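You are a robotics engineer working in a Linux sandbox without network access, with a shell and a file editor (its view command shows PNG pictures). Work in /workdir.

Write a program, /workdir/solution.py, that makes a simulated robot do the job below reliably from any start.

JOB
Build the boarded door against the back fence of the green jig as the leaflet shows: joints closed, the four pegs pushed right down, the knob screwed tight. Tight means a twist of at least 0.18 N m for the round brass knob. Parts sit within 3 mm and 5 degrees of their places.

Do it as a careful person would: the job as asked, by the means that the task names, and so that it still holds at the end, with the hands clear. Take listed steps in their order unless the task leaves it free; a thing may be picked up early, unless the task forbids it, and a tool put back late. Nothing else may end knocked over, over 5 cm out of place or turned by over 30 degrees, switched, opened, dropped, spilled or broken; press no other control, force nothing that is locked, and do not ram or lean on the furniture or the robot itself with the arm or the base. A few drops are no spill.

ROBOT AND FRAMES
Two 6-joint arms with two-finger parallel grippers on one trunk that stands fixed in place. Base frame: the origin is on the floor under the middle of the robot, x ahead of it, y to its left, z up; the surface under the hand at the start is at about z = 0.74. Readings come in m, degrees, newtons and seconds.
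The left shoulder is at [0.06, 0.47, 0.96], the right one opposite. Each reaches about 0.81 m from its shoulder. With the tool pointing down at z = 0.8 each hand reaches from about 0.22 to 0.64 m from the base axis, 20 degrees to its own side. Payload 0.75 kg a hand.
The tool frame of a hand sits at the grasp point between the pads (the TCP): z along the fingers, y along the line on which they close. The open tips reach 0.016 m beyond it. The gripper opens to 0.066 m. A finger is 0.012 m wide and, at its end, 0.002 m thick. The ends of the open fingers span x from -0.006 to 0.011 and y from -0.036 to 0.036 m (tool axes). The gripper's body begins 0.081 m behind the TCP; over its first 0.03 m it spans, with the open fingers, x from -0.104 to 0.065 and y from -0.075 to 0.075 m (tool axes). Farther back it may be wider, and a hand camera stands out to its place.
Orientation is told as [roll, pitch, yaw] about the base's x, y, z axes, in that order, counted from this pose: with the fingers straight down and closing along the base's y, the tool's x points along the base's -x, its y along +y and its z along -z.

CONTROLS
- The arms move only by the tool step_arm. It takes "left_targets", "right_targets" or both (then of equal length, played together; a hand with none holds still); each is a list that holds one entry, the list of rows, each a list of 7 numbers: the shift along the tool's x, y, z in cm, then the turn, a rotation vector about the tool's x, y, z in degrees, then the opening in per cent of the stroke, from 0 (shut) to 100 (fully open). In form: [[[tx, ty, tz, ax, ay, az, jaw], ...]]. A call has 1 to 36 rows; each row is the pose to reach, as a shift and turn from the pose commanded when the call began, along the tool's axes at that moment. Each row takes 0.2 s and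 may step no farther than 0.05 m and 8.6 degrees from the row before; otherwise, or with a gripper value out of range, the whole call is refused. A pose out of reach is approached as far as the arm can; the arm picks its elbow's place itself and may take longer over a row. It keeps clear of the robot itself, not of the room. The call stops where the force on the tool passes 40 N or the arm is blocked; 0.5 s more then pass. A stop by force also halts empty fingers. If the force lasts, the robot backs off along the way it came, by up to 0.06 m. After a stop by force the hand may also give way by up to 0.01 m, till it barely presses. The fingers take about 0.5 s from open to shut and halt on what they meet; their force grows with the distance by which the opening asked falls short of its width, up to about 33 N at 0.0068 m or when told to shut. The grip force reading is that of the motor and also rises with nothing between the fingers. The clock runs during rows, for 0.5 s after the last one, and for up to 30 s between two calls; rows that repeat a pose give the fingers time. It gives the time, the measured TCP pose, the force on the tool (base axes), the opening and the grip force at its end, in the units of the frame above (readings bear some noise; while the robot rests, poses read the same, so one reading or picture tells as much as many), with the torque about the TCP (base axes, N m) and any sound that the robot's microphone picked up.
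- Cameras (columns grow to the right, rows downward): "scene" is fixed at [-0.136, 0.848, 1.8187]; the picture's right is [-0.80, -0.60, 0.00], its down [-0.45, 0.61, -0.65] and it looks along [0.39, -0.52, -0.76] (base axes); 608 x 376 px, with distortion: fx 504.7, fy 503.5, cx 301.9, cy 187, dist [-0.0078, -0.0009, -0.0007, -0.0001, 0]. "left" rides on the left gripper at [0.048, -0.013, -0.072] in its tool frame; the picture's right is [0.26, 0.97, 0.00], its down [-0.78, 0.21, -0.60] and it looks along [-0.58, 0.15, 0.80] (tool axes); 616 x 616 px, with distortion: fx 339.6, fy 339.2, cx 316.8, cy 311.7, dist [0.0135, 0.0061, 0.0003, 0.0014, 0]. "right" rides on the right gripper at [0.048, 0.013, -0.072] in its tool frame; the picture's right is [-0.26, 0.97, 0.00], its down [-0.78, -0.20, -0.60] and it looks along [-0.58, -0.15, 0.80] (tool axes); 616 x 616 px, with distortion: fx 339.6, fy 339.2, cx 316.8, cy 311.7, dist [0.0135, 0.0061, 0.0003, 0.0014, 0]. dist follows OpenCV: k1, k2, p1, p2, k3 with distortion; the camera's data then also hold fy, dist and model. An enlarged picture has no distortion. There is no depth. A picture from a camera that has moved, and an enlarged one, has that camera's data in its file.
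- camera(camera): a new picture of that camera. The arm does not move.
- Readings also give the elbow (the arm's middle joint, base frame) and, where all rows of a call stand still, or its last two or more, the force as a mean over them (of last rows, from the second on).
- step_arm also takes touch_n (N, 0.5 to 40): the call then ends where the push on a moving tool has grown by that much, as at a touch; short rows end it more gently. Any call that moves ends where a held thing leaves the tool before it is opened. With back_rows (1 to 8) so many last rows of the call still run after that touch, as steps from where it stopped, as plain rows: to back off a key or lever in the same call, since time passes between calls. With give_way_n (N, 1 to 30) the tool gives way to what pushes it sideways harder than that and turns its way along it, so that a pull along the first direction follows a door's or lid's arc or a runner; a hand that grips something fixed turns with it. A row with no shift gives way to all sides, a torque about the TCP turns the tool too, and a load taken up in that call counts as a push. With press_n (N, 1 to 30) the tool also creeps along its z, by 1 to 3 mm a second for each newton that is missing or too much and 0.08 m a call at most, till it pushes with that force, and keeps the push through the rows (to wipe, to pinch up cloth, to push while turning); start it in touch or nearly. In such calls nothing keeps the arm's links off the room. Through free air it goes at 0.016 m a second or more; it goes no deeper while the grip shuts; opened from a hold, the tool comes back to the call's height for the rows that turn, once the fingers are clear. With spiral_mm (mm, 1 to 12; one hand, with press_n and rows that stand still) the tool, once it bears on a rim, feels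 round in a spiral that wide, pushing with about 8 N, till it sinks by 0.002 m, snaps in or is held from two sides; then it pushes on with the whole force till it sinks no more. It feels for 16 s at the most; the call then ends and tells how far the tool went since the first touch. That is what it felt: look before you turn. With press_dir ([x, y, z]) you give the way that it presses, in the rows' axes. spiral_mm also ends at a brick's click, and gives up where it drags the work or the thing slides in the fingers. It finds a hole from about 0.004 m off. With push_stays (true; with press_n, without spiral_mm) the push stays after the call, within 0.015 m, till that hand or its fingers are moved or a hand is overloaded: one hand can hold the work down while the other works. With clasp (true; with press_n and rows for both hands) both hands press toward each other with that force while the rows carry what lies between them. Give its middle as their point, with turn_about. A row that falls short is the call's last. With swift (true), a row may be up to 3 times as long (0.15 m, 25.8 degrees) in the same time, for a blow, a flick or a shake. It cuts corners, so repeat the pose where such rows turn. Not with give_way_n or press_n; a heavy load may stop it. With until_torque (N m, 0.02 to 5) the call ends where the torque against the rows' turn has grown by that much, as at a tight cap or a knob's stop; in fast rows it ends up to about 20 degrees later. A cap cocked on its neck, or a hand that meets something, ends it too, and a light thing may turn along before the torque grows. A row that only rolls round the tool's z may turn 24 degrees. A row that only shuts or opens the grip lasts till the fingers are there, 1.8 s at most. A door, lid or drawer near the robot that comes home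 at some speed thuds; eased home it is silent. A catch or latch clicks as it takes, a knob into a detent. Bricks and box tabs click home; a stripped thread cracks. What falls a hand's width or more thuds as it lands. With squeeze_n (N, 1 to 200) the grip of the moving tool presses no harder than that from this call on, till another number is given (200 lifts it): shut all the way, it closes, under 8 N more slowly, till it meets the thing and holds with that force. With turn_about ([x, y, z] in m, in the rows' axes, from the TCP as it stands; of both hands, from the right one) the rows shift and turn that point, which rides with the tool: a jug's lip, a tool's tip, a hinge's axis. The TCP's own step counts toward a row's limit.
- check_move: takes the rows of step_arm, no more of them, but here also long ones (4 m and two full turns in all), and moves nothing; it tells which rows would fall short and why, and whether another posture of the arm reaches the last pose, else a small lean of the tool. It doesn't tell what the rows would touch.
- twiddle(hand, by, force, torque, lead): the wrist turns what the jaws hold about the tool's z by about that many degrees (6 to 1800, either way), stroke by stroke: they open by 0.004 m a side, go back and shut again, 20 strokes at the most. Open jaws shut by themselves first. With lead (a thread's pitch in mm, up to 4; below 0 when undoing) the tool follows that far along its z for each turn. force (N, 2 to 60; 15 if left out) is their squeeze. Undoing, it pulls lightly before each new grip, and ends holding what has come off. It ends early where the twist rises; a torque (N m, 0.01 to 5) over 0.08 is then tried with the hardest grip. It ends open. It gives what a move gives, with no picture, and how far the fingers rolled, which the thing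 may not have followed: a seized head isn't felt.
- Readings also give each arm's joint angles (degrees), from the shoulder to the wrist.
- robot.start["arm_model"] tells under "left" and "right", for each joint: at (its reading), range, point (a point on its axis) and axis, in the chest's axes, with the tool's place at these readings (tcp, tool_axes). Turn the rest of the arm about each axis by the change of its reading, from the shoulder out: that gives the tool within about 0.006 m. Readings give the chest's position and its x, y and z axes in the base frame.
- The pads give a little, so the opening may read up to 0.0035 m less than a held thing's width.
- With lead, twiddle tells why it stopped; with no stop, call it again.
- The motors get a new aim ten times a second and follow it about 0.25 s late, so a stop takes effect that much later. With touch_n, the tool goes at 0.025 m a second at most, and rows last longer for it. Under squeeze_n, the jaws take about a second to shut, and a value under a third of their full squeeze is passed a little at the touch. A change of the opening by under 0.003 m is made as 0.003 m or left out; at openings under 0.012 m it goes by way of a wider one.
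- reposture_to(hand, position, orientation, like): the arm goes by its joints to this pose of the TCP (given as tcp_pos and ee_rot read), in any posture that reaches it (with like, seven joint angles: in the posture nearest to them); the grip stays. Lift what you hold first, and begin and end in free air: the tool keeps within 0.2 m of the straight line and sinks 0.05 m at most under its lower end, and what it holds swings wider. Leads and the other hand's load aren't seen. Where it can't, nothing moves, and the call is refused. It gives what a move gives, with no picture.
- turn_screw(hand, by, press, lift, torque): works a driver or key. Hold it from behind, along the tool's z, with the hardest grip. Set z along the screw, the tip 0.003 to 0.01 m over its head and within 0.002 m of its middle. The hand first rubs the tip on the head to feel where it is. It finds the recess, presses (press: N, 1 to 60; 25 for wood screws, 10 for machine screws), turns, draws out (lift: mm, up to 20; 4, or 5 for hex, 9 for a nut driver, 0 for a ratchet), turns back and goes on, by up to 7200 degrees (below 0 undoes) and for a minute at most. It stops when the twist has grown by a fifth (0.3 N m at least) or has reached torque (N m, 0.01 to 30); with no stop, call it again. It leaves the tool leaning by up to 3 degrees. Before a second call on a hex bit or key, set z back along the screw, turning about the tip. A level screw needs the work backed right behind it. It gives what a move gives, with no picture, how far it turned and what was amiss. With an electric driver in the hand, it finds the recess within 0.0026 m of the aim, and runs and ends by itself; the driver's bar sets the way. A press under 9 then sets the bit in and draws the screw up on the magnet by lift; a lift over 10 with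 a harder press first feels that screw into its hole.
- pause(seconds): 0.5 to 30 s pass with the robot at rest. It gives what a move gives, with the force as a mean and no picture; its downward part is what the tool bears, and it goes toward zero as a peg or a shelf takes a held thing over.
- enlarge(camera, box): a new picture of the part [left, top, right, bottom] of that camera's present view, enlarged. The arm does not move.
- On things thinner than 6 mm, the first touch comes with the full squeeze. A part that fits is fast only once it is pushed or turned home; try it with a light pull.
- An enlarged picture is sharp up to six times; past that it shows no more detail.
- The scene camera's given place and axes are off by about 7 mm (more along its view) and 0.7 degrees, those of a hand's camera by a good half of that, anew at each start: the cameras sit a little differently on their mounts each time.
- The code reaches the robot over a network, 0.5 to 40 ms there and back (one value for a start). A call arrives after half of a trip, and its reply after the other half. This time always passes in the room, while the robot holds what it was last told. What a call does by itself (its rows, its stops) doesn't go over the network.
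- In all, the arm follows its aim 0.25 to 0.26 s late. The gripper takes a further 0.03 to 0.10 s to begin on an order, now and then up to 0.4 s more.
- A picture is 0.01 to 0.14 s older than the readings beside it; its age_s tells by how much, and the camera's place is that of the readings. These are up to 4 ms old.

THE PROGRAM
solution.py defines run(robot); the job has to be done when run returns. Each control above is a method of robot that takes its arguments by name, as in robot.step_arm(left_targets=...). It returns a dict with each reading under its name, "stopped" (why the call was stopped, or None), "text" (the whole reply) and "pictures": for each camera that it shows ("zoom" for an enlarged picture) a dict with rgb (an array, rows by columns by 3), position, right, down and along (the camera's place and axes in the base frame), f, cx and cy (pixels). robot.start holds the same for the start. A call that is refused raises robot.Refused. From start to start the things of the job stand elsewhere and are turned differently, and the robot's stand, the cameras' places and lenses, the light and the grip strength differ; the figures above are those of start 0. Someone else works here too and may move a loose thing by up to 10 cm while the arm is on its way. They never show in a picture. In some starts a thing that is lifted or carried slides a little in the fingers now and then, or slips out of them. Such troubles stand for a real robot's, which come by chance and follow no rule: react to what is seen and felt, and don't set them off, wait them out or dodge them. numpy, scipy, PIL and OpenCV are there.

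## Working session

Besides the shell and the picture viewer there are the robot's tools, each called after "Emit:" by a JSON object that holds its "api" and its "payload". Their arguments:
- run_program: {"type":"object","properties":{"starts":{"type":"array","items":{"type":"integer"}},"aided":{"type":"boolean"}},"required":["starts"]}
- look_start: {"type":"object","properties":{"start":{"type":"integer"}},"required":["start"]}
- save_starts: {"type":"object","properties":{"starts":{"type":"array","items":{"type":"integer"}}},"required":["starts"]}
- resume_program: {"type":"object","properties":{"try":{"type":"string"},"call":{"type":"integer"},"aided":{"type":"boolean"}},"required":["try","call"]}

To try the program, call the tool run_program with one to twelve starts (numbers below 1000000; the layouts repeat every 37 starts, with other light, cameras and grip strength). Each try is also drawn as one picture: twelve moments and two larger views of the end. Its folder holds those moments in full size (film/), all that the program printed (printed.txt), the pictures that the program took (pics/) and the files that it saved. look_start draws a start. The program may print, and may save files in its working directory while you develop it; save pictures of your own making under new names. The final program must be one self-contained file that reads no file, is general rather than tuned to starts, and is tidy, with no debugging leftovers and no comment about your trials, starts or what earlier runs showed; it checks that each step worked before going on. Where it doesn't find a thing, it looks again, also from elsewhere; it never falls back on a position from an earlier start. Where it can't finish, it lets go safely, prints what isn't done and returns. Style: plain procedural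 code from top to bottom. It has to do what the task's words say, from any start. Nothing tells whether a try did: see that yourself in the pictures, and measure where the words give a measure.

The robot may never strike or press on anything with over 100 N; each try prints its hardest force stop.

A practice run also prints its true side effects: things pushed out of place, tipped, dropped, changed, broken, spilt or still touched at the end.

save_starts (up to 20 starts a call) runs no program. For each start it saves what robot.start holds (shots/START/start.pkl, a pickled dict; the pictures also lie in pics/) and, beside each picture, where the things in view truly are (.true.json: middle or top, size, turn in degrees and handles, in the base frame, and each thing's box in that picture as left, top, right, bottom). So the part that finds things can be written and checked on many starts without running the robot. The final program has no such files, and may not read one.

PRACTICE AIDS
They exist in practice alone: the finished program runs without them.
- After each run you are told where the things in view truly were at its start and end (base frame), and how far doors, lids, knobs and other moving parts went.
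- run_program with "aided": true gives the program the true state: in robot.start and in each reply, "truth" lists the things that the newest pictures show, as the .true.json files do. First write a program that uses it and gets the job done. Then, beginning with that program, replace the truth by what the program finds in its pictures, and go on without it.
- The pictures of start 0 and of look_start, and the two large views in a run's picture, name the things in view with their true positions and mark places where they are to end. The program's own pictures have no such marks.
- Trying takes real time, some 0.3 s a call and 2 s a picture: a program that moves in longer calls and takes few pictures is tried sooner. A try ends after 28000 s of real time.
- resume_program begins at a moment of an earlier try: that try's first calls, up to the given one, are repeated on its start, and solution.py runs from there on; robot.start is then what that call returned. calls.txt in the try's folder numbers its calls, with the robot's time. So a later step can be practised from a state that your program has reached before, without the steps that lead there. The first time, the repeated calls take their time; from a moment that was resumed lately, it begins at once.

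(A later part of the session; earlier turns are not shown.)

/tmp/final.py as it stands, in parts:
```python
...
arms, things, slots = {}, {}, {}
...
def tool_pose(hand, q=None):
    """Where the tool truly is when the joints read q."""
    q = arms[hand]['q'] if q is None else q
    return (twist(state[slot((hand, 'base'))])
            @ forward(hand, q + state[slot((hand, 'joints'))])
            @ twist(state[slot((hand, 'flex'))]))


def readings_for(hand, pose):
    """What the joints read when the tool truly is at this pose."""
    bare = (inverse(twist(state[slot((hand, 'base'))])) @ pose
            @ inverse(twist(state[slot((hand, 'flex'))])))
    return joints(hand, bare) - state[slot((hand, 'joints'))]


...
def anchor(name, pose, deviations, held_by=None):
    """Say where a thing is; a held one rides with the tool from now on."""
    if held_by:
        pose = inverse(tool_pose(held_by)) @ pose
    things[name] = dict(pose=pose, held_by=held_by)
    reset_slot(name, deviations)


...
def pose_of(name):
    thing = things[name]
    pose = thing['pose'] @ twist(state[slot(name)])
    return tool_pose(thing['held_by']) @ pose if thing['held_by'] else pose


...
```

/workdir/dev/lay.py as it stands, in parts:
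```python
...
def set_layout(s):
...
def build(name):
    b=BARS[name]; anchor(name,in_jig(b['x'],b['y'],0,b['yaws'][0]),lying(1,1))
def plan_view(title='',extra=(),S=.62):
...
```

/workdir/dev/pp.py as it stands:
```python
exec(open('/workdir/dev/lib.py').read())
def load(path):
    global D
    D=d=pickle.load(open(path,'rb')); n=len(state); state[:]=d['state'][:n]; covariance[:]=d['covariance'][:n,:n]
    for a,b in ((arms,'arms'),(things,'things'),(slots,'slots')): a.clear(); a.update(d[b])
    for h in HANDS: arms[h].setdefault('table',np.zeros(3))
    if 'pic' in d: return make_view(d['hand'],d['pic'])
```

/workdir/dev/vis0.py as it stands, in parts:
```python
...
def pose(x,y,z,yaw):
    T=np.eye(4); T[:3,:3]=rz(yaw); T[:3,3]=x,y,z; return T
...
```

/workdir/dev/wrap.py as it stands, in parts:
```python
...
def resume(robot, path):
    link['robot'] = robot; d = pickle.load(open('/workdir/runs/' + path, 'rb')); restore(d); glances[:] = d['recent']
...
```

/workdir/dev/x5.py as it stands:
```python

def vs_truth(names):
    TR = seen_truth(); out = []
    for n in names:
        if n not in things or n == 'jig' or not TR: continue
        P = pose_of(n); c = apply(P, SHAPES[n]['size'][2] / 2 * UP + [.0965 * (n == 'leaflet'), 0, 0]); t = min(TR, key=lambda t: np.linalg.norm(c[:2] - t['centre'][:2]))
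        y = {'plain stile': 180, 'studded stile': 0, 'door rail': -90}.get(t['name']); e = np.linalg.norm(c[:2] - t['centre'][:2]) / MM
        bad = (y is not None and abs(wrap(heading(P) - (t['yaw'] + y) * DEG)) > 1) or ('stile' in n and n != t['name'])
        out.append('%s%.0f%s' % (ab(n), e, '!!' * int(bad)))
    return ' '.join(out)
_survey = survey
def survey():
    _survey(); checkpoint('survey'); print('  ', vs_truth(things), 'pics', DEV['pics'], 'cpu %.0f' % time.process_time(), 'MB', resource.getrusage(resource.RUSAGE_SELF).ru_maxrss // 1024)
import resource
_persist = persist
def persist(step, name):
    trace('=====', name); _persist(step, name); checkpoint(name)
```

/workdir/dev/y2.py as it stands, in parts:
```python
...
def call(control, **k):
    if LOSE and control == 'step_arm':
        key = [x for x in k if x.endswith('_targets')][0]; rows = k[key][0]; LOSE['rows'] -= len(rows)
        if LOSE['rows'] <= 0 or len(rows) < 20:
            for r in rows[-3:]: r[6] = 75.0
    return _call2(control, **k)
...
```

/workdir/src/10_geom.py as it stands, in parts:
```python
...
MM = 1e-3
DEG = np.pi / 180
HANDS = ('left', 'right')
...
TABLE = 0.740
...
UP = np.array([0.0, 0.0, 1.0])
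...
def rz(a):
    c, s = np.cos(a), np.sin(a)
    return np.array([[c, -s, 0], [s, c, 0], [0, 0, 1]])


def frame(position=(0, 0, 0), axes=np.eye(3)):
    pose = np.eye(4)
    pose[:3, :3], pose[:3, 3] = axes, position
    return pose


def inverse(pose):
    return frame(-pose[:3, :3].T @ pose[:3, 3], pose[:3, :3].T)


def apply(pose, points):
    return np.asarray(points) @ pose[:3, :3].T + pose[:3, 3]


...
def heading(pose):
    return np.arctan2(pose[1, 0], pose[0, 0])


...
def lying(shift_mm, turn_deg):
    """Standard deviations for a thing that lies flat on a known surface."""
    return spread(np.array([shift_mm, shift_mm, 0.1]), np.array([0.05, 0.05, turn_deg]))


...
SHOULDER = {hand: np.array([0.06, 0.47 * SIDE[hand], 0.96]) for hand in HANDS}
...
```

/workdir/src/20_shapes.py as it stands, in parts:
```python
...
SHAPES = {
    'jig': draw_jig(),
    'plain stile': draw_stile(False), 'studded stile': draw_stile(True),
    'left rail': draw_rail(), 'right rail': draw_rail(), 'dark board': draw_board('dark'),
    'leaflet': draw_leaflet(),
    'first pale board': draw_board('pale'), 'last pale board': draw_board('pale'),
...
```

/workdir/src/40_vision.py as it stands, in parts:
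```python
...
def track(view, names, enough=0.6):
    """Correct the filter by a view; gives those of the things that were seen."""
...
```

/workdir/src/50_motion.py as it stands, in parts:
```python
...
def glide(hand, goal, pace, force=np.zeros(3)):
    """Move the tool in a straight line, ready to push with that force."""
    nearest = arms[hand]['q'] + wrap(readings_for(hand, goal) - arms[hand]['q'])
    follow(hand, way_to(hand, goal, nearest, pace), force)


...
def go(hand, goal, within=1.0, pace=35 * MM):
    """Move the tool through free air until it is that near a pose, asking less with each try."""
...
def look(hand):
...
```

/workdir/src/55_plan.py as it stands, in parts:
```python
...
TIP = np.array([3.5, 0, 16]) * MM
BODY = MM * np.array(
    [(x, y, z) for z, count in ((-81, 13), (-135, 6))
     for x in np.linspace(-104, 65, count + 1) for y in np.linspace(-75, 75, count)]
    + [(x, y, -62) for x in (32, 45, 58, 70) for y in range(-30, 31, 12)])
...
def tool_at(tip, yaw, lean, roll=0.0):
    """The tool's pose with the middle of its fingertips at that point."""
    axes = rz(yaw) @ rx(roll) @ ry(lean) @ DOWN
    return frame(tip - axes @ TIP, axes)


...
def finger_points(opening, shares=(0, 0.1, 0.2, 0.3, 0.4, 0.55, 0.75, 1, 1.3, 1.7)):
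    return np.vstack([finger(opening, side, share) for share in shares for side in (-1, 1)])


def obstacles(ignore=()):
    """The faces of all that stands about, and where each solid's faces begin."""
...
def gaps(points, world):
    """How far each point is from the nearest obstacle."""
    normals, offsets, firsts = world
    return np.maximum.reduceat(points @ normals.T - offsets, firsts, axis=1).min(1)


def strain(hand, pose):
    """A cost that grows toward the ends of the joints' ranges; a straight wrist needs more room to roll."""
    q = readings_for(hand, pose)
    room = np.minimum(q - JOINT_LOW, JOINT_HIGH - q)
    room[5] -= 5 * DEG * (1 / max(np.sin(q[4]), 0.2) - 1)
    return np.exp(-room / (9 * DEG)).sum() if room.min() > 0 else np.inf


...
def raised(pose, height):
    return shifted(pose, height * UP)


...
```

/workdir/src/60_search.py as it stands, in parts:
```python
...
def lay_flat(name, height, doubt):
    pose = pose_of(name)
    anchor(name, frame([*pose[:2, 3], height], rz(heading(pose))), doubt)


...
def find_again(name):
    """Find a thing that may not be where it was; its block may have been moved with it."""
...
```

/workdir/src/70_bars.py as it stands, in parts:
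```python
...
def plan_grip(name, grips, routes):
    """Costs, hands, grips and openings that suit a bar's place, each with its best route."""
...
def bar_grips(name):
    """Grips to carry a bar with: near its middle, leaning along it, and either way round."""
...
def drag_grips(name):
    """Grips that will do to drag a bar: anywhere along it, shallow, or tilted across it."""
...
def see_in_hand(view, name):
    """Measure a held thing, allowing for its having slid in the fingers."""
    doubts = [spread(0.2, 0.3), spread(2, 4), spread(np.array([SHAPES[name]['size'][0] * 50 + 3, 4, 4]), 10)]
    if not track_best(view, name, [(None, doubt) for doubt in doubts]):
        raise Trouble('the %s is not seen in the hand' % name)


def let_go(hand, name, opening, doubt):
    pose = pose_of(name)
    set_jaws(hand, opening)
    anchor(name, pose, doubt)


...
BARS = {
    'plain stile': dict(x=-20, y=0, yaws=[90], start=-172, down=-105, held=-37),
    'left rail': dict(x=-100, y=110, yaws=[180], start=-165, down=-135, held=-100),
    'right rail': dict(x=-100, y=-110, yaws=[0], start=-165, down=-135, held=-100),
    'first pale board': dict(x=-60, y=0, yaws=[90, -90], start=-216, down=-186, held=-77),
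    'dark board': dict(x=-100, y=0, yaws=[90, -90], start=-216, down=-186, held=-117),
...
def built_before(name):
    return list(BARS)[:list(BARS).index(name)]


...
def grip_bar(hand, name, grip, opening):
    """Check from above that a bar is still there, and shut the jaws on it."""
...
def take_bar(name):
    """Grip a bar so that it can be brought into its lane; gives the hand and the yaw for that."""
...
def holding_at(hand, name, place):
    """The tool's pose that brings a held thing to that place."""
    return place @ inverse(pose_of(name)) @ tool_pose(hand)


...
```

```bash
cd /workdir && cat dev/lib.py dev/lay.py; for f in l2 l3 l4; do echo "--- $f"; cat dev/$f.py; done; ls shots | tr '\n' ' '; grep -n "note(" src/70_bars.py
```

```text
import glob,pickle,sys,time,os
for _f in sorted(glob.glob('/workdir/src/*.py')): exec(compile(open(_f).read(),_f,'exec'))
np.set_printoptions(precision=2,suppress=True,linewidth=170)
def overlay(view,names=None,scale=1.5,mask=True):
    im=cv2.resize(view['rgb'].clip(0,255).astype(np.uint8),None,fx=scale,fy=scale,interpolation=cv2.INTER_CUBIC)
    for n in names or things:
        C=inverse(camera_of(view))@pose_of(n)
        _,px,_,_=visible_edges(view,SHAPES[n],C,scene_in(view,things))
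        for u,v in (px+.5)*scale-.5: cv2.circle(im,(int(u*16),int(v*16)),10,(255,0,255),-1,cv2.LINE_AA,4)
    if mask:
        cs,_=cv2.findContours(cv2.resize(view['clear'],None,fx=scale,fy=scale).astype(np.uint8),cv2.RETR_LIST,cv2.CHAIN_APPROX_NONE); cv2.drawContours(im,cs,-1,(0,255,255),1)
    return im[::-1,::-1]
def sheet(ims,cols,out,size=None):
    ims=[cv2.resize(np.ascontiguousarray(i),(size,size*i.shape[0]//i.shape[1]),interpolation=cv2.INTER_AREA) if size else i for i in ims]
    ims+= [np.zeros_like(ims[0])]*(-len(ims)%cols)
    cv2.imwrite(out,np.vstack([np.hstack(ims[i:i+cols]) for i in range(0,len(ims),cols)])[...,::-1])
def reset():
    state[:]=0; covariance[:]=0; arms.clear(); things.clear(); slots.clear()
def truth_poses(truth):
    out={}; pegs=list(PEGS)
    for t in truth:
        c=np.array(t['centre']); y=t['yaw']*DEG; n=t['name']; p=np.r_[c[:2],t['foot_top_z'][0]]
        if n=='plain stile': out[n]=frame(p,rz(y+np.pi))
        elif n=='studded stile': out[n]=frame(p,rz(y))
        elif n=='door rail': out['left rail' if 'left rail' not in out and (c[1]>0.05) else 'right rail']=frame(p,rz(y-np.pi/2))
        elif n=='dark door board': out['dark board']=frame(p,rz(y))
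        elif n=='pale door board': out['first pale board' if c[1]>0.05 else 'last pale board']=frame(p,rz(y))
        elif n in('peg block','knob block'): out[n]=frame(p,rz(y))
        elif n=='walnut peg' and t['tilt']==0: out[pegs.pop(0)]=frame(p)
        elif n=='brass knob rose' and 'rose' in SHAPES: out['rose']=frame(p)
        elif n=='round brass knob' and 'knob' in SHAPES: out['knob']=frame(p)
    return out
def all_truth(d):
    T={}
    for e in d['log']:
        for t in e['r'].get('truth',[]): T[(t['name'],tuple(t['centre']))]=t
    return list(T.values())
def load_view(e):
    h=e['h']; arms[h]['q']=joints(h,read_pose(e['r'],h)); arms[h]['opening']=e['r'][h+'_opening']; let_flex(h)
    return make_view(h,e['pic'])
class Plot:
    def __init__(s,x0,x1,y0,y1,dx,dy,W=800,H=600):
        s.r=(x0,x1,y0,y1); s.W,s.H=W,H; s.im=np.full((H,W,3),255,np.uint8)
        for x in np.arange(np.ceil(x0/dx)*dx,x1,dx): u,_=s.p(x,y0); cv2.line(s.im,(u,0),(u,H),(220,220,220)); cv2.putText(s.im,'%g'%round(x,3),(u,H-4),0,.4,(0,0,0))
        for y in np.arange(np.ceil(y0/dy)*dy,y1,dy): _,v=s.p(x0,y); cv2.line(s.im,(0,v),(W,v),(220,220,220)); cv2.putText(s.im,'%g'%round(y,3),(2,v),0,.4,(0,0,0))
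    def p(s,x,y): x0,x1,y0,y1=s.r; return int((x-x0)/(x1-x0)*s.W),int((y1-y)/(y1-y0)*s.H)
    def dot(s,x,y,c=(0,0,0),r=2): cv2.circle(s.im,s.p(x,y),r,c,-1)

def ab(n): return ''.join(w[0] for w in n.split())
_measure=measure
def measure(view,names):
    f=_measure(view,names); MEAS.append(' '.join(f"{ab(n)}:{x:.2f}" for n,x in zip(names,f['found']))+f" /{f['surprise']:.0f}"); return f
MEAS=[]
exec(open('/workdir/dev/pp.py').read())
def note(*a): pass
LAY=pickle.load(open('/workdir/dev/layouts.pkl','rb'))
JIG={0:(595,75),7:(595,75),4:(545,75),6:(545,-75),8:(545,25),15:(595,25),10:(645,25),16:(645,25),11:(495,75),3:(545,125),5:(545,125)}
JIG.update({s:(595,-25) for s in (1,9,12,14,17,18)}); JIG.update({s:(545,-25) for s in (2,13,19)})
def set_layout(s):
    v=load('/workdir/runs/028_start2/look0013.pkl') if False else load(sorted(glob.glob('/workdir/runs/028_start2/look*.pkl'))[20])
    state[:]=0; things.clear(); jx,jy=JIG[s]; anchor('jig',frame([jx*MM,jy*MM,PLATE]),lying(1,1)); pegs=list(PEGS)
    for h in HANDS: arms[h]['q']=joints(h,rest_pose(h)); arms[h]['opening']=STROKE
    for t in LAY[s]:
        c=np.array(t['centre']); y=t['yaw']*DEG; n=t['name']; p=np.r_[c[:2],t['foot_top_z'][0]]; L=c[1]>jy*MM
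        m={'plain stile':(n,180),'studded stile':(n,0),'door rail':('left rail' if L else 'right rail',-90),'dark door board':('dark board',0),'pale door board':('first pale board' if L else 'last pale board',0),'peg block':(n,0),'knob block':(n,0),'brass knob rose':('rose',0),'round brass knob':('knob',0)}.get(n)
        if m: anchor(m[0],frame(p,rz(y+m[1]*DEG)),lying(1,1))
        elif n=='walnut peg': anchor(pegs.pop(0),frame(p),lying(1,0))
        elif n=='leaflet': R=rz(y+np.pi/2); anchor(n,frame(np.r_[c[:2],TABLE]-R@[.0965,0,0],R),lying(1,1))
def build(name):
    b=BARS[name]; anchor(name,in_jig(b['x'],b['y'],0,b['yaws'][0]),lying(1,1))
def plan_view(title='',extra=(),S=.62):
    W,H=int(1300*S),int(800*S); im=np.full((H,W,3),235,np.uint8)
    px=lambda p:np.c_[(650-p[:,1]*1e3)*S,(950-p[:,0]*1e3)*S]
    col=dict(green=(90,160,90),fence=(120,190,230),wood=(70,150,220),dark=(40,60,110),pale=(255,255,255),warm=(200,200,150))
    for c,k in known_solids():
        h=cv2.convexHull((16*px(k)).astype(np.int32)); cv2.fillConvexPoly(im,h,col[c],cv2.LINE_AA,4); cv2.polylines(im,[h],True,(0,0,0),1,cv2.LINE_AA,4)
    for h in HANDS: cv2.circle(im,tuple(int(x) for x in px(SHOULDER[h][None])[0]),int(595*S),(0,0,255),1)
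    for pts,c in extra:
        for u,v in px(pts): cv2.circle(im,(int(u),int(v)),1,c,-1)
    cv2.putText(im,title,(5,25),0,.8,(0,0,0),2); return im
def grid(ims,cols):
    ims=ims+[np.zeros_like(ims[0])]*(-len(ims)%cols); cv2.imwrite('/tmp/s.png',np.vstack([np.hstack(ims[i:i+cols]) for i in range(0,len(ims),cols)]))
--- l2
exec(open('/workdir/dev/lib.py').read())
np.set_printoptions(precision=2,suppress=True,linewidth=200)
runs=[]
for d in sorted(glob.glob('/workdir/runs/030_*')+glob.glob('/workdir/runs/028_*')):
    f=open(d+'/sends.pkl','rb'); R=[]
    while True:
        try: R.append(pickle.load(f))
        except EOFError: break
    for h in HANDS:
        r=[x for x in R if x['hand']==h]; out=[]
        arms[h]=dict(learnt=np.zeros((2,6)))
        for i in range(1,len(r)-1):
            if r[i]['ways'] is None: continue
            free=np.abs(r[i+1]['learnt']-r[i]['learnt']).max()>0 and np.abs(r[i+1]['learnt']).max()>0
            if free:
                q=r[i]['q']; J=np.array([forward(h,q+s)[:3,3]-forward(h,q)[:3,3] for s in 1e-6*np.eye(6)]).T/1e-6
                out.append(dict(q=q,w=r[i]['ways'],m=q-r[i]['aim']-lag(h,q,r[i]['ways']),J=J,dq=q-r[i-1]['q'],old=r[i]['learnt']))
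        runs.append(out)
pickle.dump(runs,open('/tmp/runs.pkl','wb'))
--- l3
import pickle,numpy as np
np.set_printoptions(precision=2,suppress=True,linewidth=200)
runs=pickle.load(open('/tmp/runs.pkl','rb')); DEG=np.pi/180
def ev(name,gs,gf,cond,clip=1):
    E=[]
    for r in runs:
        L=np.zeros((2,6))
        for x in r:
            w=x['w']; m=x['m']-(L[0]-w*L[1]); ok=np.abs(x['m']).max()<3*DEG
            if ok: E.append((np.degrees(x['q'][2]),np.degrees(np.abs(x['dq'][:3]).max()),np.linalg.norm(x['J']@m)*1e3))
            c=cond(x,m); m=m.clip(-clip*DEG,clip*DEG); L+=np.array([gs*m*w**2,-gf*m*w])*c
    E=np.array(E); out=[]
    for lo,hi in ((0,40),(40,48),(48,58),(58,75),(75,180)):
        for a,b in ((0,1.5),(1.5,999)):
            s=E[(E[:,0]>=lo)&(E[:,0]<hi)&(E[:,1]>=a)&(E[:,1]<b),2]; out.append('%.2f'%np.sqrt((s**2).mean())+('(%d)'%len(s) if name=='now' else ''))
    print('%-14s'%name,' '.join(out))
ev('now',.3,.12,lambda x,m:1)
ev('none',0,0,lambda x,m:1)
ok=lambda x,m:np.abs(m).max()<2*DEG
ev('ok',.3,.12,ok)
for gs,gf in ((.15,.06),(.15,.12),(.2,.2),(.1,.1),(.05,.05)): ev('ok %.2f %.2f'%(gs,gf),gs,gf,ok)
for gs,gf in ((.3,.12),(.2,.15),(.2,.1)): ev('q2 %.2f %.2f'%(gs,gf),gs,gf,lambda x,m:np.clip((x['q'][2]/DEG-30)/30,0,1)*ok(x,m))
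for gs,gf in ((.3,.12),(.2,.15)): ev('cl %.2f %.2f'%(gs,gf),gs,gf,lambda x,m:np.clip((x['q'][2]/DEG-30)/30,0,1)*ok(x,m),.3)
--- l4
import pickle,numpy as np
runs=pickle.load(open('/tmp/runs.pkl','rb')); DEG=np.pi/180
def ev(name,gs,gf,tau,slow=0):
    E=[]
    for r in runs:
        L=np.zeros((2,6)); G=np.zeros((2,6)); last=r[0]['q']
        for x in r:
            L*=np.exp(-np.abs(x['q']-last)[:3].max()/DEG/tau); last=x['q']
            w=x['w']; m=x['m']-(L[0]+G[0]-w*(L[1]+G[1])); ok=np.abs(x['m']).max()<3*DEG
            if ok: E.append((np.degrees(x['q'][2]),np.degrees(np.abs(x['dq'][:3]).max()),np.linalg.norm(x['J']@m)*1e3))
            c=np.abs(m).max()<2*DEG; m=m.clip(-DEG,DEG); L+=np.array([gs*m*w**2,-gf*m*w])*c; G+=slow*np.array([m*w**2,-m*w])*c
    E=np.array(E); out=[]
    for lo,hi in ((0,40),(40,48),(48,58),(58,75),(75,180)):
        for a,b in ((0,1.5),(1.5,999)):
            s=E[(E[:,0]>=lo)&(E[:,0]<hi)&(E[:,1]>=a)&(E[:,1]<b),2]; out.append('%.2f/%.2f'%(np.sqrt((s**2).mean()),np.median(s)))
    print('%-14s'%name,' '.join(out))
for a in ((.3,.12,1e9),(.3,.12,30),(.3,.12,10),(.3,.12,4),(.2,.15,10),(.2,.1,10),(.2,.1,10,.02),(.3,.12,5,.02),(.2,.2,5,.02)): ev(str(a),*a)
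0 1 10 11 12 13 14 15 16 17 18 19 2 3 4 5 6 7 8 9 153:    note('drag', hand, grip[:3, 3] / MM, opening / MM, (place - pose_of(name))[:3, 3] / MM)
204:        note('grip', name, min([option[0] for option in options], default=99.0))
256:            note('feed', x, jig_place(name) - [x, lane(name), 0], skew_of(name)[0], arms[hand]['force'])
278:    note('down', jig_place(name) - [0, lane(name), 0])
293:            note('enter', side, wider, jig_place(name) - [0, lane(name), 0], skew_of(name)[0], arms[hand]['force'])
308:        note('stroke', jig_place(name) - [0, lane(name), 0], arms[hand]['force'])
349:        note('push', hand, opening / MM, (tool_pose(hand)[:3, 3] - home[:3, 3]) / MM, arms[hand]['force'])
354:        note('squeeze', hand, (tool_pose(hand)[:3, 3] - home[:3, 3]) / MM, arms[hand]['force'])
415:        note('seat', side, behind, goal, left, '->', shortfalls(name))
423:        note('rail', x - jig_place('plain stile')[0], y - lane(name))
```

Emit:
{"api": "save_starts", "payload": {"starts": [20,21,22,23,24,25,26,27,28,29,30,31,32,33,34,35]}}

```text
shots/20: start.pkl, pics/000_scene.true.json, pics/000_right.true.json, pics/000_left.true.json
shots/21: start.pkl, pics/000_scene.true.json, pics/000_right.true.json, pics/000_left.true.json
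shots/22: start.pkl, pics/000_scene.true.json, pics/000_right.true.json, pics/000_left.true.json
shots/23: start.pkl, pics/000_scene.true.json, pics/000_right.true.json, pics/000_left.true.json
shots/24: start.pkl, pics/000_scene.true.json, pics/000_right.true.json, pics/000_left.true.json
shots/25: start.pkl, pics/000_scene.true.json, pics/000_right.true.json, pics/000_left.true.json
shots/26: start.pkl, pics/000_scene.true.json, pics/000_right.true.json, pics/000_left.true.json
shots/27: start.pkl, pics/000_scene.true.json, pics/000_right.true.json, pics/000_left.true.json
shots/28: start.pkl, pics/000_scene.true.json, pics/000_right.true.json, pics/000_left.true.json
shots/29: start.pkl, pics/000_scene.true.json, pics/000_right.true.json, pics/000_left.true.json
shots/30: start.pkl, pics/000_scene.true.json, pics/000_right.true.json, pics/000_left.true.json
shots/31: start.pkl, pics/000_scene.true.json, pics/000_right.true.json, pics/000_left.true.json
shots/32: start.pkl, pics/000_scene.true.json, pics/000_right.true.json, pics/000_left.true.json
shots/33: start.pkl, pics/000_scene.true.json, pics/000_right.true.json, pics/000_left.true.json
shots/34: start.pkl, pics/000_scene.true.json, pics/000_right.true.json, pics/000_left.true.json
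shots/35: start.pkl, pics/000_scene.true.json, pics/000_right.true.json, pics/000_left.true.json
```

```bash
cd /workdir && (cat dev/x5.py; echo "STEPS[:] = []"; echo "def close_door(): pickle.dump(seen_truth(), open('truth.pkl', 'wb'))") > dev/z1.py && ./mk z1 && python3 - <<'E'
import json,glob
for f in glob.glob('/workdir/shots/33/pics/*.true.json'):
    d=json.load(open(f)); 
    T=d if isinstance(d,list) else d.get('things',d)
    print(f,[ (t['name'],t['centre'],t.get('yaw')) for t in T if 'leaf' in t['name'] or 'block' in t['name'] or 'jig' in t['name']])
E
```

```text
/workdir/shots/33/pics/000_scene.true.json [('knob block', [0.649, -0.338, 0.755], -88.0)]
/workdir/shots/33/pics/000_right.true.json [('knob block', [0.649, -0.338, 0.755], -88.0)]
/workdir/shots/33/pics/000_left.true.json [('knob block', [0.649, -0.338, 0.755], -88.0)]
```

Emit:
{"api": "run_program", "payload": {"starts": [33], "aided": true}}

```text
start 33: the program ran to its end; ended at 412 s after 137 calls; force stops 0; side effects: none; picture: runs/044_start33/film.png
truly, at the start (base frame, m): plain stile middle [0.647, -0.113, 0.75], turned -94.0 degrees; studded stile middle [0.518, -0.503, 0.758], turned 164.0 degrees; door rail middle [0.427, 0.201, 0.75], turned -96.0 degrees; door rail middle [0.409, -0.222, 0.75], turned 94.0 degrees; pale door board middle [0.436, 0.337, 0.748], turned -6.0 degrees; dark door board middle [0.46, 0.423, 0.748], turned 5.0 degrees; pale door board middle [0.504, -0.407, 0.748], turned -3.0 degrees; walnut peg middle [0.611, 0.367, 0.757], turned 32.0 degrees; walnut peg middle [0.623, 0.31, 0.764], turned -104.0 degrees; walnut peg middle [0.615, 0.277, 0.764], turned -104.0 degrees; walnut peg middle [0.606, 0.244, 0.764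], turned -104.0 degrees; brass knob rose middle [0.648, -0.309, 0.768], turned -88.0 degrees; round brass knob middle [0.65, -0.368, 0.781], turned -88.0 degrees; knob block middle [0.649, -0.338, 0.755], turned -88.0 degrees
truly, at the end (base frame, m): plain stile middle [0.647, -0.113, 0.75], turned -94.0 degrees; studded stile middle [0.518, -0.503, 0.758], turned 164.0 degrees; door rail middle [0.427, 0.201, 0.75], turned -96.0 degrees; door rail middle [0.409, -0.222, 0.75], turned 94.0 degrees; pale door board middle [0.436, 0.337, 0.748], turned -6.0 degrees; dark door board middle [0.46, 0.423, 0.748], turned 5.0 degrees; pale door board middle [0.504, -0.407, 0.748], turned -3.0 degrees; walnut peg middle [0.611, 0.367, 0.757], turned 32.0 degrees; walnut peg middle [0.623, 0.31, 0.764], turned -104.0 degrees; walnut peg middle [0.615, 0.277, 0.764], turned -104.0 degrees; walnut peg middle [0.606, 0.244, 0.764], turned -104.0 degrees; brass knob rose middle [0.648, -0.309, 0.768], turned -88.0 degrees; round brass knob middle [0.65, -0.368, 0.781], turned -88.0 degrees; short lattice strip middle [0.465, -0.714, 0.758], turned 0.0 degrees; short lattice strip middle [0.465, -0.748, 0.758], turned 0.0 degrees; strip rack middle [0.465, -0.765, 0.747], turned -90.0 degrees
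   ps2 ss3 lr3 rr3 db3 l3 fpb4 lpb2 pb3 kb3 k2 r1 p15 p22 p33 p43 pics 46 cpu 122 MB 355
The door is built.
```

```bash
cd /workdir && export OMP_NUM_THREADS=1 && cat > dev/n1.py <<'E'
exec(open('/workdir/dev/lay.py').read())
load('/workdir/runs/044_start33/cp_survey.pkl')
for n in things: P=pose_of(n); print(n,P[:3,3]/MM,'%.0f'%(heading(P)/DEG))
name='plain stile'; world=obstacles([name]); pose=pose_of(name)
def why(hand,T,op):
    q=readings_for(hand,T)
    return 'strain %.1f fingers %.1f body %.1f q %s'%(strain(hand,T),gaps(apply(T,finger_points(op)),world).min()/MM,gaps(apply(T,BODY),world).min()/MM,(q/DEG).round())
for label,grips in (('bar',bar_grips(name)),('drag',drag_grips(name))):
    o=sorted(plan_grip(name,grips,[[]]),key=lambda o:o[0])
    print(label,len(o))
    for c,h,g,op,r in o[:6]: print('%.1f'%c,h,apply(g,TIP)/MM,g[:3,2],op/MM,why(h,pose@g,op))
cv2.imwrite('/tmp/s.png',plan_view('33',S=1))
E
sed -i "s/warm=(200,200,150))/warm=(200,200,150),steel=(90,90,90),brass=(0,200,230))/" dev/lay.py; python3 dev/n1.py
```

```text
jig [592.81 -25.52 751.64] 0
plain stile [ 645.23 -114.13  740.05] 86
studded stile [ 515.91 -504.95  739.94] 164
left rail [424.09 200.3  740.05] 174
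right rail [ 406.89 -223.35  740.05] 4
dark board [456.82 423.96 740.07] 5
leaflet [708.44  38.21 740.14] -4
first pale board [432.24 336.89 740.08] 174
last pale board [ 502.17 -408.62  740.01] 177
peg block [615.95 293.63 739.57] 76
knob block [ 650.   -340.36  740.01] 92
knob [ 648.6  -369.7   765.97] 92
rose [ 646.56 -309.4   766.16] 92
peg 1 [598.12 374.08 739.3 ] -28
peg 2 [603.53 244.26 745.85] -0
peg 3 [611.85 277.28 745.93] 0
peg 4 [620.35 310.16 745.79] -0
bar 0
drag 24
2.3 right [-118.     0.    10.5] [ 0.21 -0.2  -0.96] 58.0 strain 0.5 fingers 3.2 body 28.8 q [ 22.  59.  53.   4.  52. 112.]
2.3 right [-88.5   0.   10.5] [ 0.21 -0.2  -0.96] 58.0 strain 0.8 fingers 3.2 body 34.0 q [ 24.  62.  46.   3.  56. 116.]
2.4 right [-118.     0.    10.5] [ 0.21 -0.2  -0.96] 58.0 strain 0.5 fingers 3.2 body 36.7 q [ 22.  60.  51.   3.  53. -67.]
2.5 right [-88.5   0.   10.5] [ 0.21 -0.2  -0.96] 58.0 strain 0.9 fingers 3.2 body 37.3 q [ 25.  64.  43.   2.  57. -63.]
2.6 right [-118.     0.    10.5] [-0.   -0.21 -0.98] 58.0 strain 1.0 fingers 4.2 body 50.1 q [ 26.  64.  42. -10.  64. 124.]
2.7 right [-88.5   0.   10.5] [ 0.41 -0.19 -0.89] 53.0 strain 0.6 fingers 2.8 body 21.3 q [ 21.  60.  53.  19.  49. -78.]
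```

View /tmp/s.png

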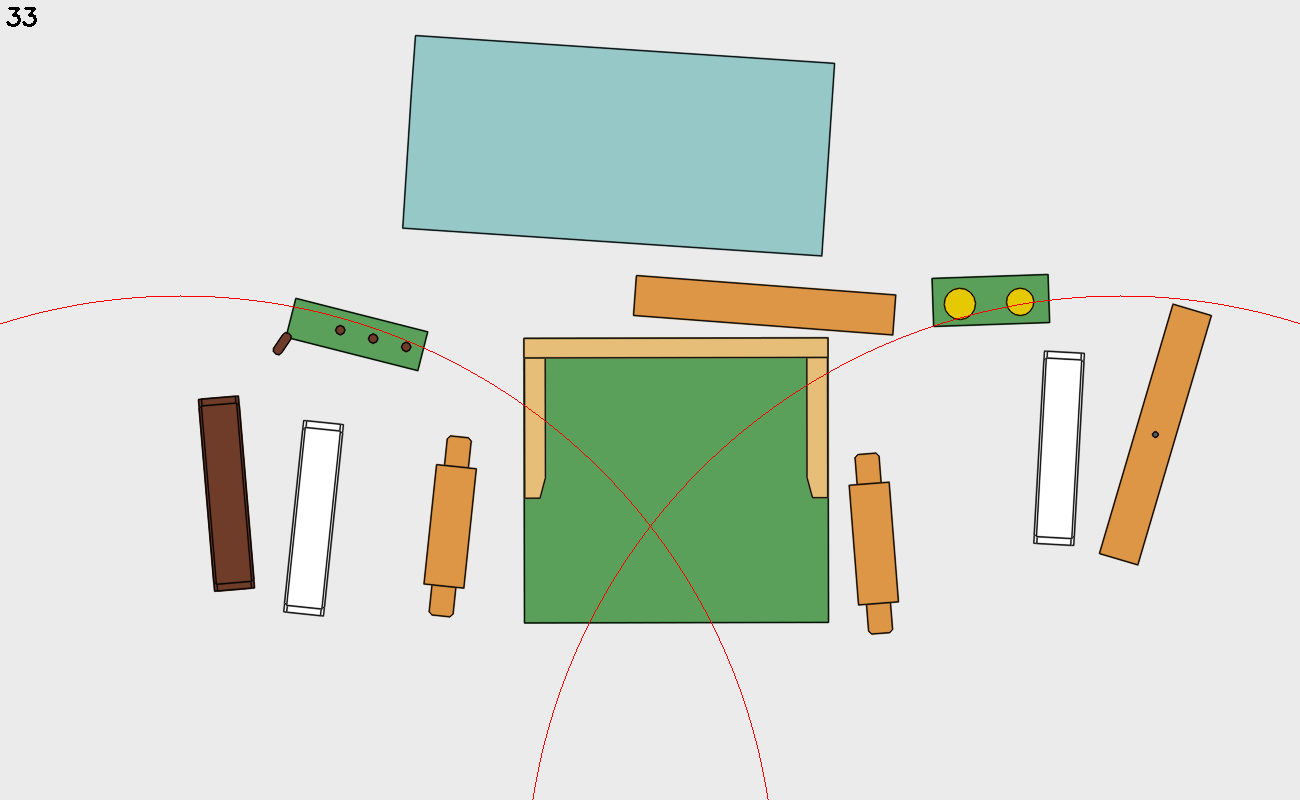

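```bash
cd /workdir && export OMP_NUM_THREADS=1 && python3 -c "
import pickle; print(pickle.load(open('/workdir/runs/044_start33/cp_survey.pkl','rb'))['calls'])"; cat dev/y1.py; cat > dev/z2.py <<'E'

def tilt_report(tag, hand, name):
    v = look(hand); track(v, ['jig'])
    try: see_in_hand(v, name)
    except Trouble as t: print(t)
    P = pose_of(name); rel = inverse(tool_pose(hand)) @ P
    tr = [t for t in DEV['seen'] or [] if t['name'] == name]
    print(tag, 'pos', P[:3, 3] / MM, 'pitch %.1f roll %.1f' % (np.arcsin(P[2, 0]) / DEG, np.arcsin(P[2, 1]) / DEG), 'open %.1f' % (arms[hand]['opening'] / MM), [(t['centre'], t['tilt']) for t in tr], 'F', arms[hand]['force'])
def run(robot):
    resume(robot, '044_start33/cp_survey.pkl'); name = 'plain stile'
    o = sorted(plan_grip(name, drag_grips(name), [[]]), key=lambda o: o[0])
    _, hand, grip, opening, _ = o[0]
    print(apply(grip, TIP) / MM)
    grip_bar(hand, name, grip, opening)
    tilt_report('gripped', hand, name)
    for h in (10, 15, 20):
        glide(hand, raised(tool_pose(hand), h * MM), 4 * MM)
        tilt_report('lifted', hand, name)
    call('pause', seconds=10)
    tilt_report('later', hand, name)
E
./mk z2
```

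```text
129
def run(robot):
    n = 276 if robot.start['t'] < 650 else 326
    resume_look(robot, '035_start42', n)
    anchor('right rail', frame([0.36, -0.02, 0.80]), lying(9, 0))
    try:
        find_again('right rail'); print('found', pose_of('right rail')[:3, 3] / MM, pose_of('right rail')[:3, 2] * 100, DEV['calls'])
        persist(fit_bar, 'right rail'); print('done', DEV['calls']); free_hands()
    except Trouble as t: print(t)
```

Emit:
{"api": "resume_program", "payload": {"try": "044_start33", "call": 129, "aided": true}}

```text
start 33: the program ran to its end; ended at 435 s after 20 calls; force stops 0; side effects: bd stile is still touched; picture: runs/045_start33/film.png
truly, at the start (base frame, m): plain stile middle [0.647, -0.113, 0.75], turned -94.0 degrees; studded stile middle [0.518, -0.503, 0.758], turned 164.0 degrees; door rail middle [0.427, 0.201, 0.75], turned -96.0 degrees; door rail middle [0.409, -0.222, 0.75], turned 94.0 degrees; pale door board middle [0.436, 0.337, 0.748], turned -6.0 degrees; dark door board middle [0.46, 0.423, 0.748], turned 5.0 degrees; pale door board middle [0.504, -0.407, 0.748], turned -3.0 degrees; walnut peg middle [0.611, 0.367, 0.757], turned 32.0 degrees; walnut peg middle [0.623, 0.31, 0.764], turned -104.0 degrees; walnut peg middle [0.615, 0.277, 0.764], turned -104.0 degrees; walnut peg middle [0.606, 0.244, 0.764], turned -104.0 degrees; brass knob rose middle [0.648, -0.309, 0.768], turned -88.0 degrees; round brass knob middle [0.65, -0.368, 0.781], turned -88.0 degrees; knob block middle [0.649, -0.338, 0.755], turned -88.0 degrees
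truly, at the end (base frame, m): plain stile middle [0.648, -0.117, 0.773], turned -96.0 degrees; studded stile middle [0.518, -0.503, 0.758], turned 164.0 degrees; door rail middle [0.427, 0.201, 0.75], turned -96.0 degrees; door rail middle [0.409, -0.222, 0.75], turned 94.0 degrees; pale door board middle [0.436, 0.337, 0.748], turned -6.0 degrees; dark door board middle [0.46, 0.423, 0.748], turned 5.0 degrees; pale door board middle [0.504, -0.407, 0.748], turned -3.0 degrees; walnut peg middle [0.611, 0.367, 0.757], turned 32.0 degrees; walnut peg middle [0.623, 0.31, 0.764], turned -104.0 degrees; walnut peg middle [0.615, 0.277, 0.764], turned -104.0 degrees; walnut peg middle [0.606, 0.244, 0.764], turned -104.0 degrees; brass knob rose middle [0.648, -0.309, 0.768], turned -88.0 degrees; round brass knob middle [0.65, -0.368, 0.781], turned -88.0 degrees; knob block middle [0.649, -0.338, 0.755], turned -88.0 degrees; leaflet middle [0.802, 0.031, 0.873], turned -94.0 degrees; peg block middle [0.619, 0.294, 0.749], turned -104.0 degrees
[-118.     0.    10.5]
gripped pos [ 646.  -113.3  740.4] pitch -0.3 roll -0.5 open 41.0 [([0.647, -0.113, 0.751], 2)] F [-5.5 -1.9  2.9]
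lifted pos [ 643.5 -114.2  743.1] pitch -0.5 roll -6.1 open 39.8 [([0.644, -0.114, 0.753], 8)] F [ 2.1  1.  -4.9]
lifted pos [ 646.5 -114.8  752. ] pitch -3.9 roll -9.0 open 39.8 [([0.647, -0.114, 0.762], 10)] F [11.3  4.8 -4.5]
lifted pos [ 646.3 -117.9  761. ] pitch -7.9 roll -8.7 open 39.8 [([0.647, -0.117, 0.771], 12)] F [ 1.5  0.6 -4. ]
later pos [ 647.7 -117.5  764.8] pitch -7.7 roll -8.8 open 39.8 [([0.648, -0.117, 0.773], 13)] F [ 4.3  0.9 -3.5]
```

```bash
cd /workdir && python3 - <<'E'
s=open('dev/z2.py').read()
s=s[:s.index('def run(robot)')]+'''def run(robot):
    resume(robot, '044_start33/cp_survey.pkl'); name = 'plain stile'
    for along in (-88, -74, -60, -48):
        grips = [((lean / 45) ** 2 + roll / 20 * np.sign(roll), tool_at(np.array([along, 0, 6.5 + abs(roll) / 3]) * MM, yaw, lean * DEG, roll * DEG))
                 for lean in range(-36, 37, 6) for yaw in (0, np.pi) for roll in (0, -12, 12, -20, 20)]
        o = sorted(plan_grip(name, grips, [[]]), key=lambda o: o[0])
        if not o: print(along, 'none'); continue
        c, hand, grip, opening, _ = o[0]
        print(c, apply(grip, TIP) / MM, grip[:3, 2] * 100)
        home = pose_of(name)
        grip_bar(hand, name, grip, opening)
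        for h in (25, 25):
            glide(hand, raised(tool_pose(hand), h * MM), 6 * MM)
            tilt_report('lifted', hand, name)
        call('pause', seconds=10)
        tilt_report('later', hand, name)
        place = frame([0.651, -0.140, TABLE], rz(87 * DEG))
        go(hand, holding_at(hand, name, raised(place, 12 * MM)), 2 * MM, 6 * MM)
        glide(hand, holding_at(hand, name, raised(place, 1 * MM)), 6 * MM)
        let_go(hand, name, 56 * MM, lying(3, 3)); lay_flat(name, TABLE, lying(3, 3))
        go(hand, raised(tool_pose(hand), 35 * MM), pace=12 * MM)
        find_again(name)
'''
open('dev/z2.py','w').write(s)
E
./mk z2
```

```text
(no output)
```

Emit:
{"api": "resume_program", "payload": {"try": "044_start33", "call": 129, "aided": true}}

```text
start 33: the program ran to its end; ended at 676 s after 139 calls; force stops 0; side effects: none; picture: runs/046_start33/film.png
truly, at the start (base frame, m): plain stile middle [0.647, -0.113, 0.75], turned -94.0 degrees; studded stile middle [0.518, -0.503, 0.758], turned 164.0 degrees; door rail middle [0.427, 0.201, 0.75], turned -96.0 degrees; door rail middle [0.409, -0.222, 0.75], turned 94.0 degrees; pale door board middle [0.436, 0.337, 0.748], turned -6.0 degrees; dark door board middle [0.46, 0.423, 0.748], turned 5.0 degrees; pale door board middle [0.504, -0.407, 0.748], turned -3.0 degrees; walnut peg middle [0.611, 0.367, 0.757], turned 32.0 degrees; walnut peg middle [0.623, 0.31, 0.764], turned -104.0 degrees; walnut peg middle [0.615, 0.277, 0.764], turned -104.0 degrees; walnut peg middle [0.606, 0.244, 0.764], turned -104.0 degrees; brass knob rose middle [0.648, -0.309, 0.768], turned -88.0 degrees; round brass knob middle [0.65, -0.368, 0.781], turned -88.0 degrees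; knob block middle [0.649, -0.338, 0.755], turned -88.0 degrees
truly, at the end (base frame, m): plain stile middle [0.645, -0.145, 0.75], turned -93.0 degrees; studded stile middle [0.518, -0.503, 0.758], turned 164.0 degrees; door rail middle [0.427, 0.201, 0.75], turned -96.0 degrees; door rail middle [0.409, -0.222, 0.75], turned 94.0 degrees; pale door board middle [0.436, 0.337, 0.748], turned -6.0 degrees; dark door board middle [0.46, 0.423, 0.748], turned 5.0 degrees; pale door board middle [0.504, -0.407, 0.748], turned -3.0 degrees; walnut peg middle [0.611, 0.367, 0.757], turned 32.0 degrees; walnut peg middle [0.623, 0.31, 0.764], turned -104.0 degrees; walnut peg middle [0.615, 0.277, 0.764], turned -104.0 degrees; walnut peg middle [0.606, 0.244, 0.764], turned -104.0 degrees; brass knob rose middle [0.648, -0.309, 0.768], turned -88.0 degrees; leaflet middle [0.802, 0.031, 0.873], turned -94.0 degrees; knob block middle [0.649, -0.338, 0.755], turned -88.0 degrees; peg block middle [0.619, 0.294, 0.749], turned -104.0 degrees
1.583719431812614 [-88.    0.   10.5] [ 20.8 -20.3 -95.7]
lifted pos [ 654.3 -115.8  759. ] pitch -5.4 roll -7.9 open 40.2 [([0.654, -0.114, 0.766], 9)] F [ 9.  4. -4.]
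lifted pos [ 658.6 -118.8  776. ] pitch -12.0 roll -9.7 open 39.8 [([0.658, -0.116, 0.782], 17)] F [12.3  5.4 -4. ]
later pos [ 658.5 -119.   777.9] pitch -12.3 roll -10.1 open 39.8 [([0.658, -0.116, 0.783], 17)] F [ 8.3  3.8 -2.7]
1.7118569885176864 [-74.    0.   10.5] [ 20.8 -20.3 -95.7]
lifted pos [ 651.4 -142.8  757.8] pitch -5.3 roll -6.2 open 40.2 [([0.651, -0.141, 0.765], 9)] F [ 2.4  1.5 -5.3]
lifted pos [ 654.8 -147.8  773.9] pitch -11.9 roll -7.7 open 39.8 [([0.655, -0.144, 0.781], 16)] F [12.1  3.7 -3.6]
later pos [ 655.8 -147.2  775.8] pitch -12.8 roll -10.9 open 39.8 [([0.655, -0.144, 0.783], 17)] F [ 7.5  3.9 -3.5]
1.791526433611892 [-60.    0.   10.5] [ 20.8 -20.3 -95.7]
lifted pos [ 645.7 -146.6  758.1] pitch -5.6 roll -6.4 open 40.2 [([0.646, -0.146, 0.766], 9)] F [ 1.1 -0.1 -5.2]
lifted pos [ 647.4 -152.8  776.4] pitch -13.1 roll -11.3 open 39.8 [([0.647, -0.151, 0.784], 17)] F [ 4.4  2.1 -4.5]
later pos [ 648.8 -152.9  778.8] pitch -14.3 roll -11.9 open 39.8 [([0.648, -0.15, 0.786], 19)] F [ 3.4  2.2 -3.7]
1.7653340788525531 [-48.    0.   10.5] [ 20.8 -20.3 -95.7]
lifted pos [ 635.8 -151.   760.6] pitch -7.1 roll -7.7 open 39.8 [([0.636, -0.149, 0.769], 11)] F [ 1.7  1.6 -4.5]
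lifted pos [ 631.8 -158.5  783.9] pitch -11.7 roll -9.8 open 39.8 [([0.632, -0.155, 0.793], 15)] F [ 3.6  1.5 -4.7]
later pos [ 633.2 -156.9  787.7] pitch -11.9 roll -10.1 open 39.8 [([0.633, -0.154, 0.797], 16)] F [ 3.2  1.2 -3.4]
```

```bash
cd /workdir && export OMP_NUM_THREADS=1 && cat > dev/n2.py <<'E'
# random placements of one bar; planning only
exec(open('/workdir/dev/lay.py').read())
LOG=[]
def grip_bar(hand,name,grip,opening): LOG.append('%s(%.0f,%.0f,%.0f)'%(hand[0],*(apply(grip,TIP)[[0,2]]/MM),np.arcsin(grip[1,2])/DEG))
def holding_at(hand,name,place): anchor(name,place,lying(1,1)); return frame()
def nothing(*a,**k): pass
travel=see_in_hand=look=glide=let_go=go=set_jaws=nothing
def find_again(name): LOG.append('->(%.0f,%.0f,%.0f)'%tuple(pose_of(name)[:3,3]/MM))
def place_case(seed):
    R=np.random.default_rng(seed); s=int(R.integers(20)); set_layout(s); name=list(BARS)[R.integers(7)]
    world=obstacles([name]); pts=SHAPES[name]['points']*[1,1,0]+8*MM*UP
    pts=np.r_[pts,pts*[1,.5,1],pts*[1,0,1]]
    for _ in range(5000):
        P=frame([R.uniform(.3 if seed%3==0 else .58,.78),R.uniform(-.56,.62),TABLE],rz(R.uniform(0,2*np.pi)))
        w=apply(P,pts)
        if min(np.linalg.norm((P[:3,3]-SHOULDER[h])[:2]) for h in HANDS)<.715 and gaps(w,world).min()>7.9*MM and w[:,1].min()>pose_of('jig')[1,3]-.6 and w[:,0].min()>.24 and (seed%3<2 or abs(P[1,3]-pose_of('jig')[1,3])<.24): break
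    else: return None
    anchor(name,P,lying(1,1))
    for b in built_before(name): build(b)
    return s,name,P
if __name__=='__main__':
  for seed in eval(sys.argv[1]):
    c=place_case(seed)
    if not c: continue
    s,name,P=c; LOG.clear(); t=time.time()
    try: take_bar(name); res='ok'
    except Trouble as e: res='FAIL '+str(e)
    if res!='ok' or len(LOG)>1: print(seed,s,name,(P[:2,3]/MM).round(),'%.0f'%(heading(P)/DEG),res,' '.join(LOG),'%.0fs'%(time.time()-t),flush=True)
    else: print(seed,'.',flush=True)
E
(timeout 280 python3 dev/n2.py "range(0,90,2)" > /tmp/a.txt & timeout 280 python3 dev/n2.py "range(1,90,2)" > /tmp/b.txt; wait); cat /tmp/a.txt /tmp/b.txt | wc -l;  cat /tmp/a.txt /tmp/b.txt | grep -v ' \.$' | cut -c1-230
```

```text
86
6 8 first pale board [770. 416.] -77 FAIL no way to reach the first pale board  0s
8 14 right rail [ 639. -257.] -99 ok r(48,7,0) ->(608,-314,740) r(-48,7,0) 2s
12 12 left rail [ 754. -337.] 65 FAIL no way to reach the left rail  0s
18 17 right rail [727. 559.] 9 ok l(-48,7,0) ->(412,-66,752) r(-48,6,0) 1s
20 17 left rail [ 689. -249.] -79 FAIL no way to reach the left rail  0s
26 17 first pale board [ 694. -240.] -72 FAIL no way to reach the first pale board  0s
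32 17 left rail [ 707. -257.] 122 FAIL no way to reach the left rail  0s
34 1 plain stile [ 762. -422.] 140 ok r(118,7,0) ->(695,-355,740) r(59,11,-12) ->(650,-418,740) r(-45,7,-0) 5s
36 7 left rail [ 379. -459.] 171 ok r(0,7,-0) ->(401,36,752) l(48,6,0) 1s
44 13 plain stile [600.  53.] 88 ok l(88,10,-12) ->(599,118,740) l(30,8,0) 5s
46 10 studded stile [ 767. -460.] -133 ok r(118,7,0) ->(679,-438,740) r(15,8,0) 2s
48 2 right rail [613. 458.] -148 ok l(12,7,0) ->(362,-93,752) r(-48,6,0) 2s
50 15 last pale board [684. 264.] -140 ok l(77,7,0) ->(638,277,740) l(-15,8,0) 9s
56 7 last pale board [721. 245.] -140 FAIL no way to reach the last pale board  0s
58 10 right rail [ 749. -394.] 110 FAIL no way to reach the right rail  0s
62 8 dark board [ 632. -164.] -67 FAIL no way to reach the dark board  0s
64 10 studded stile [ 752. -460.] -5 ok r(-59,7,0) ->(539,-391,740) r(0,8,0) 4s
68 9 first pale board [ 647. -130.] 91 FAIL no way to take the first pale board r(-39,11,-11) ->(651,-142,740) r(-77,10,-12) ->(651,-141,740) r(-58,10,-12) ->(650,-137,740) 26s
70 12 right rail [581. 365.] 84 ok l(24,7,0) ->(408,-15,752) r(-48,7,0) 3s
78 14 right rail [529. 502.] 146 ok l(0,7,0) ->(396,-10,752) r(-48,7,0) 2s
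88 10 left rail [ 675. -188.] -175 ok r(48,7,0) ->(463,52,752) l(48,7,0) 2s
3 16 plain stile [381. 578.] -135 ok l(0,7,0) ->(451,95,752) l(15,8,0) 2s
11 2 plain stile [ 722. -262.] 3 ok r(-118,7,0) ->(681,-292,740) r(-30,8,-0) 6s
13 17 studded stile [751. 397.] 94 FAIL no way to reach the studded stile  0s
19 11 right rail [750. 445.] 155 ok l(48,7,0) ->(609,431,740) l(-48,6,0) 3s
23 0 dark board [653. 177.] -91 ok l(-77,10,12) ->(639,253,740) l(0,8,-0) 7s
25 10 left rail [ 737. -417.] 81 FAIL no way to reach the left rail  0s
31 10 studded stile [ 715. -513.] 18 ok r(-88,7,0) ->(468,-451,740) r(0,8,0) 2s
43 10 dark board [771. 492.] 100 FAIL no way to reach the dark board  0s
47 1 last pale board [ 717. -255.] 167 ok r(77,7,0) ->(681,-283,740) r(30,8,0) 13s
51 7 studded stile [ 677. -304.] -70 ok r(-30,10,12) ->(634,-392,740) r(15,8,0) 5s
55 19 last pale board [679. 329.] -106 ok l(19,10,12) ->(643,359,740) l(0,7,0) 10s
61 8 right rail [667. 617.] -1 ok l(-48,7,0) ->(358,-45,752) r(-48,6,0) 1s
65 3 plain stile [765. 356.] -17 ok l(-88,7,0) ->(691,372,740) l(-15,7,-0) 7s
71 19 left rail [ 596. -220.] 92 ok r(-48,7,0) ->(351,33,752) l(48,6,0) 3s
75 13 left rail [748. 327.] -26 ok l(-48,7,0) ->(584,443,740) l(48,7,-0) 2s
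83 14 right rail [647. -83.] 92 FAIL no way to reach the right rail  0s
85 14 plain stile [756. 376.] 83 FAIL no way to reach the plain stile  0s
89 17 dark board [ 672. -178.] -86 FAIL no way to reach the dark board  0s
```

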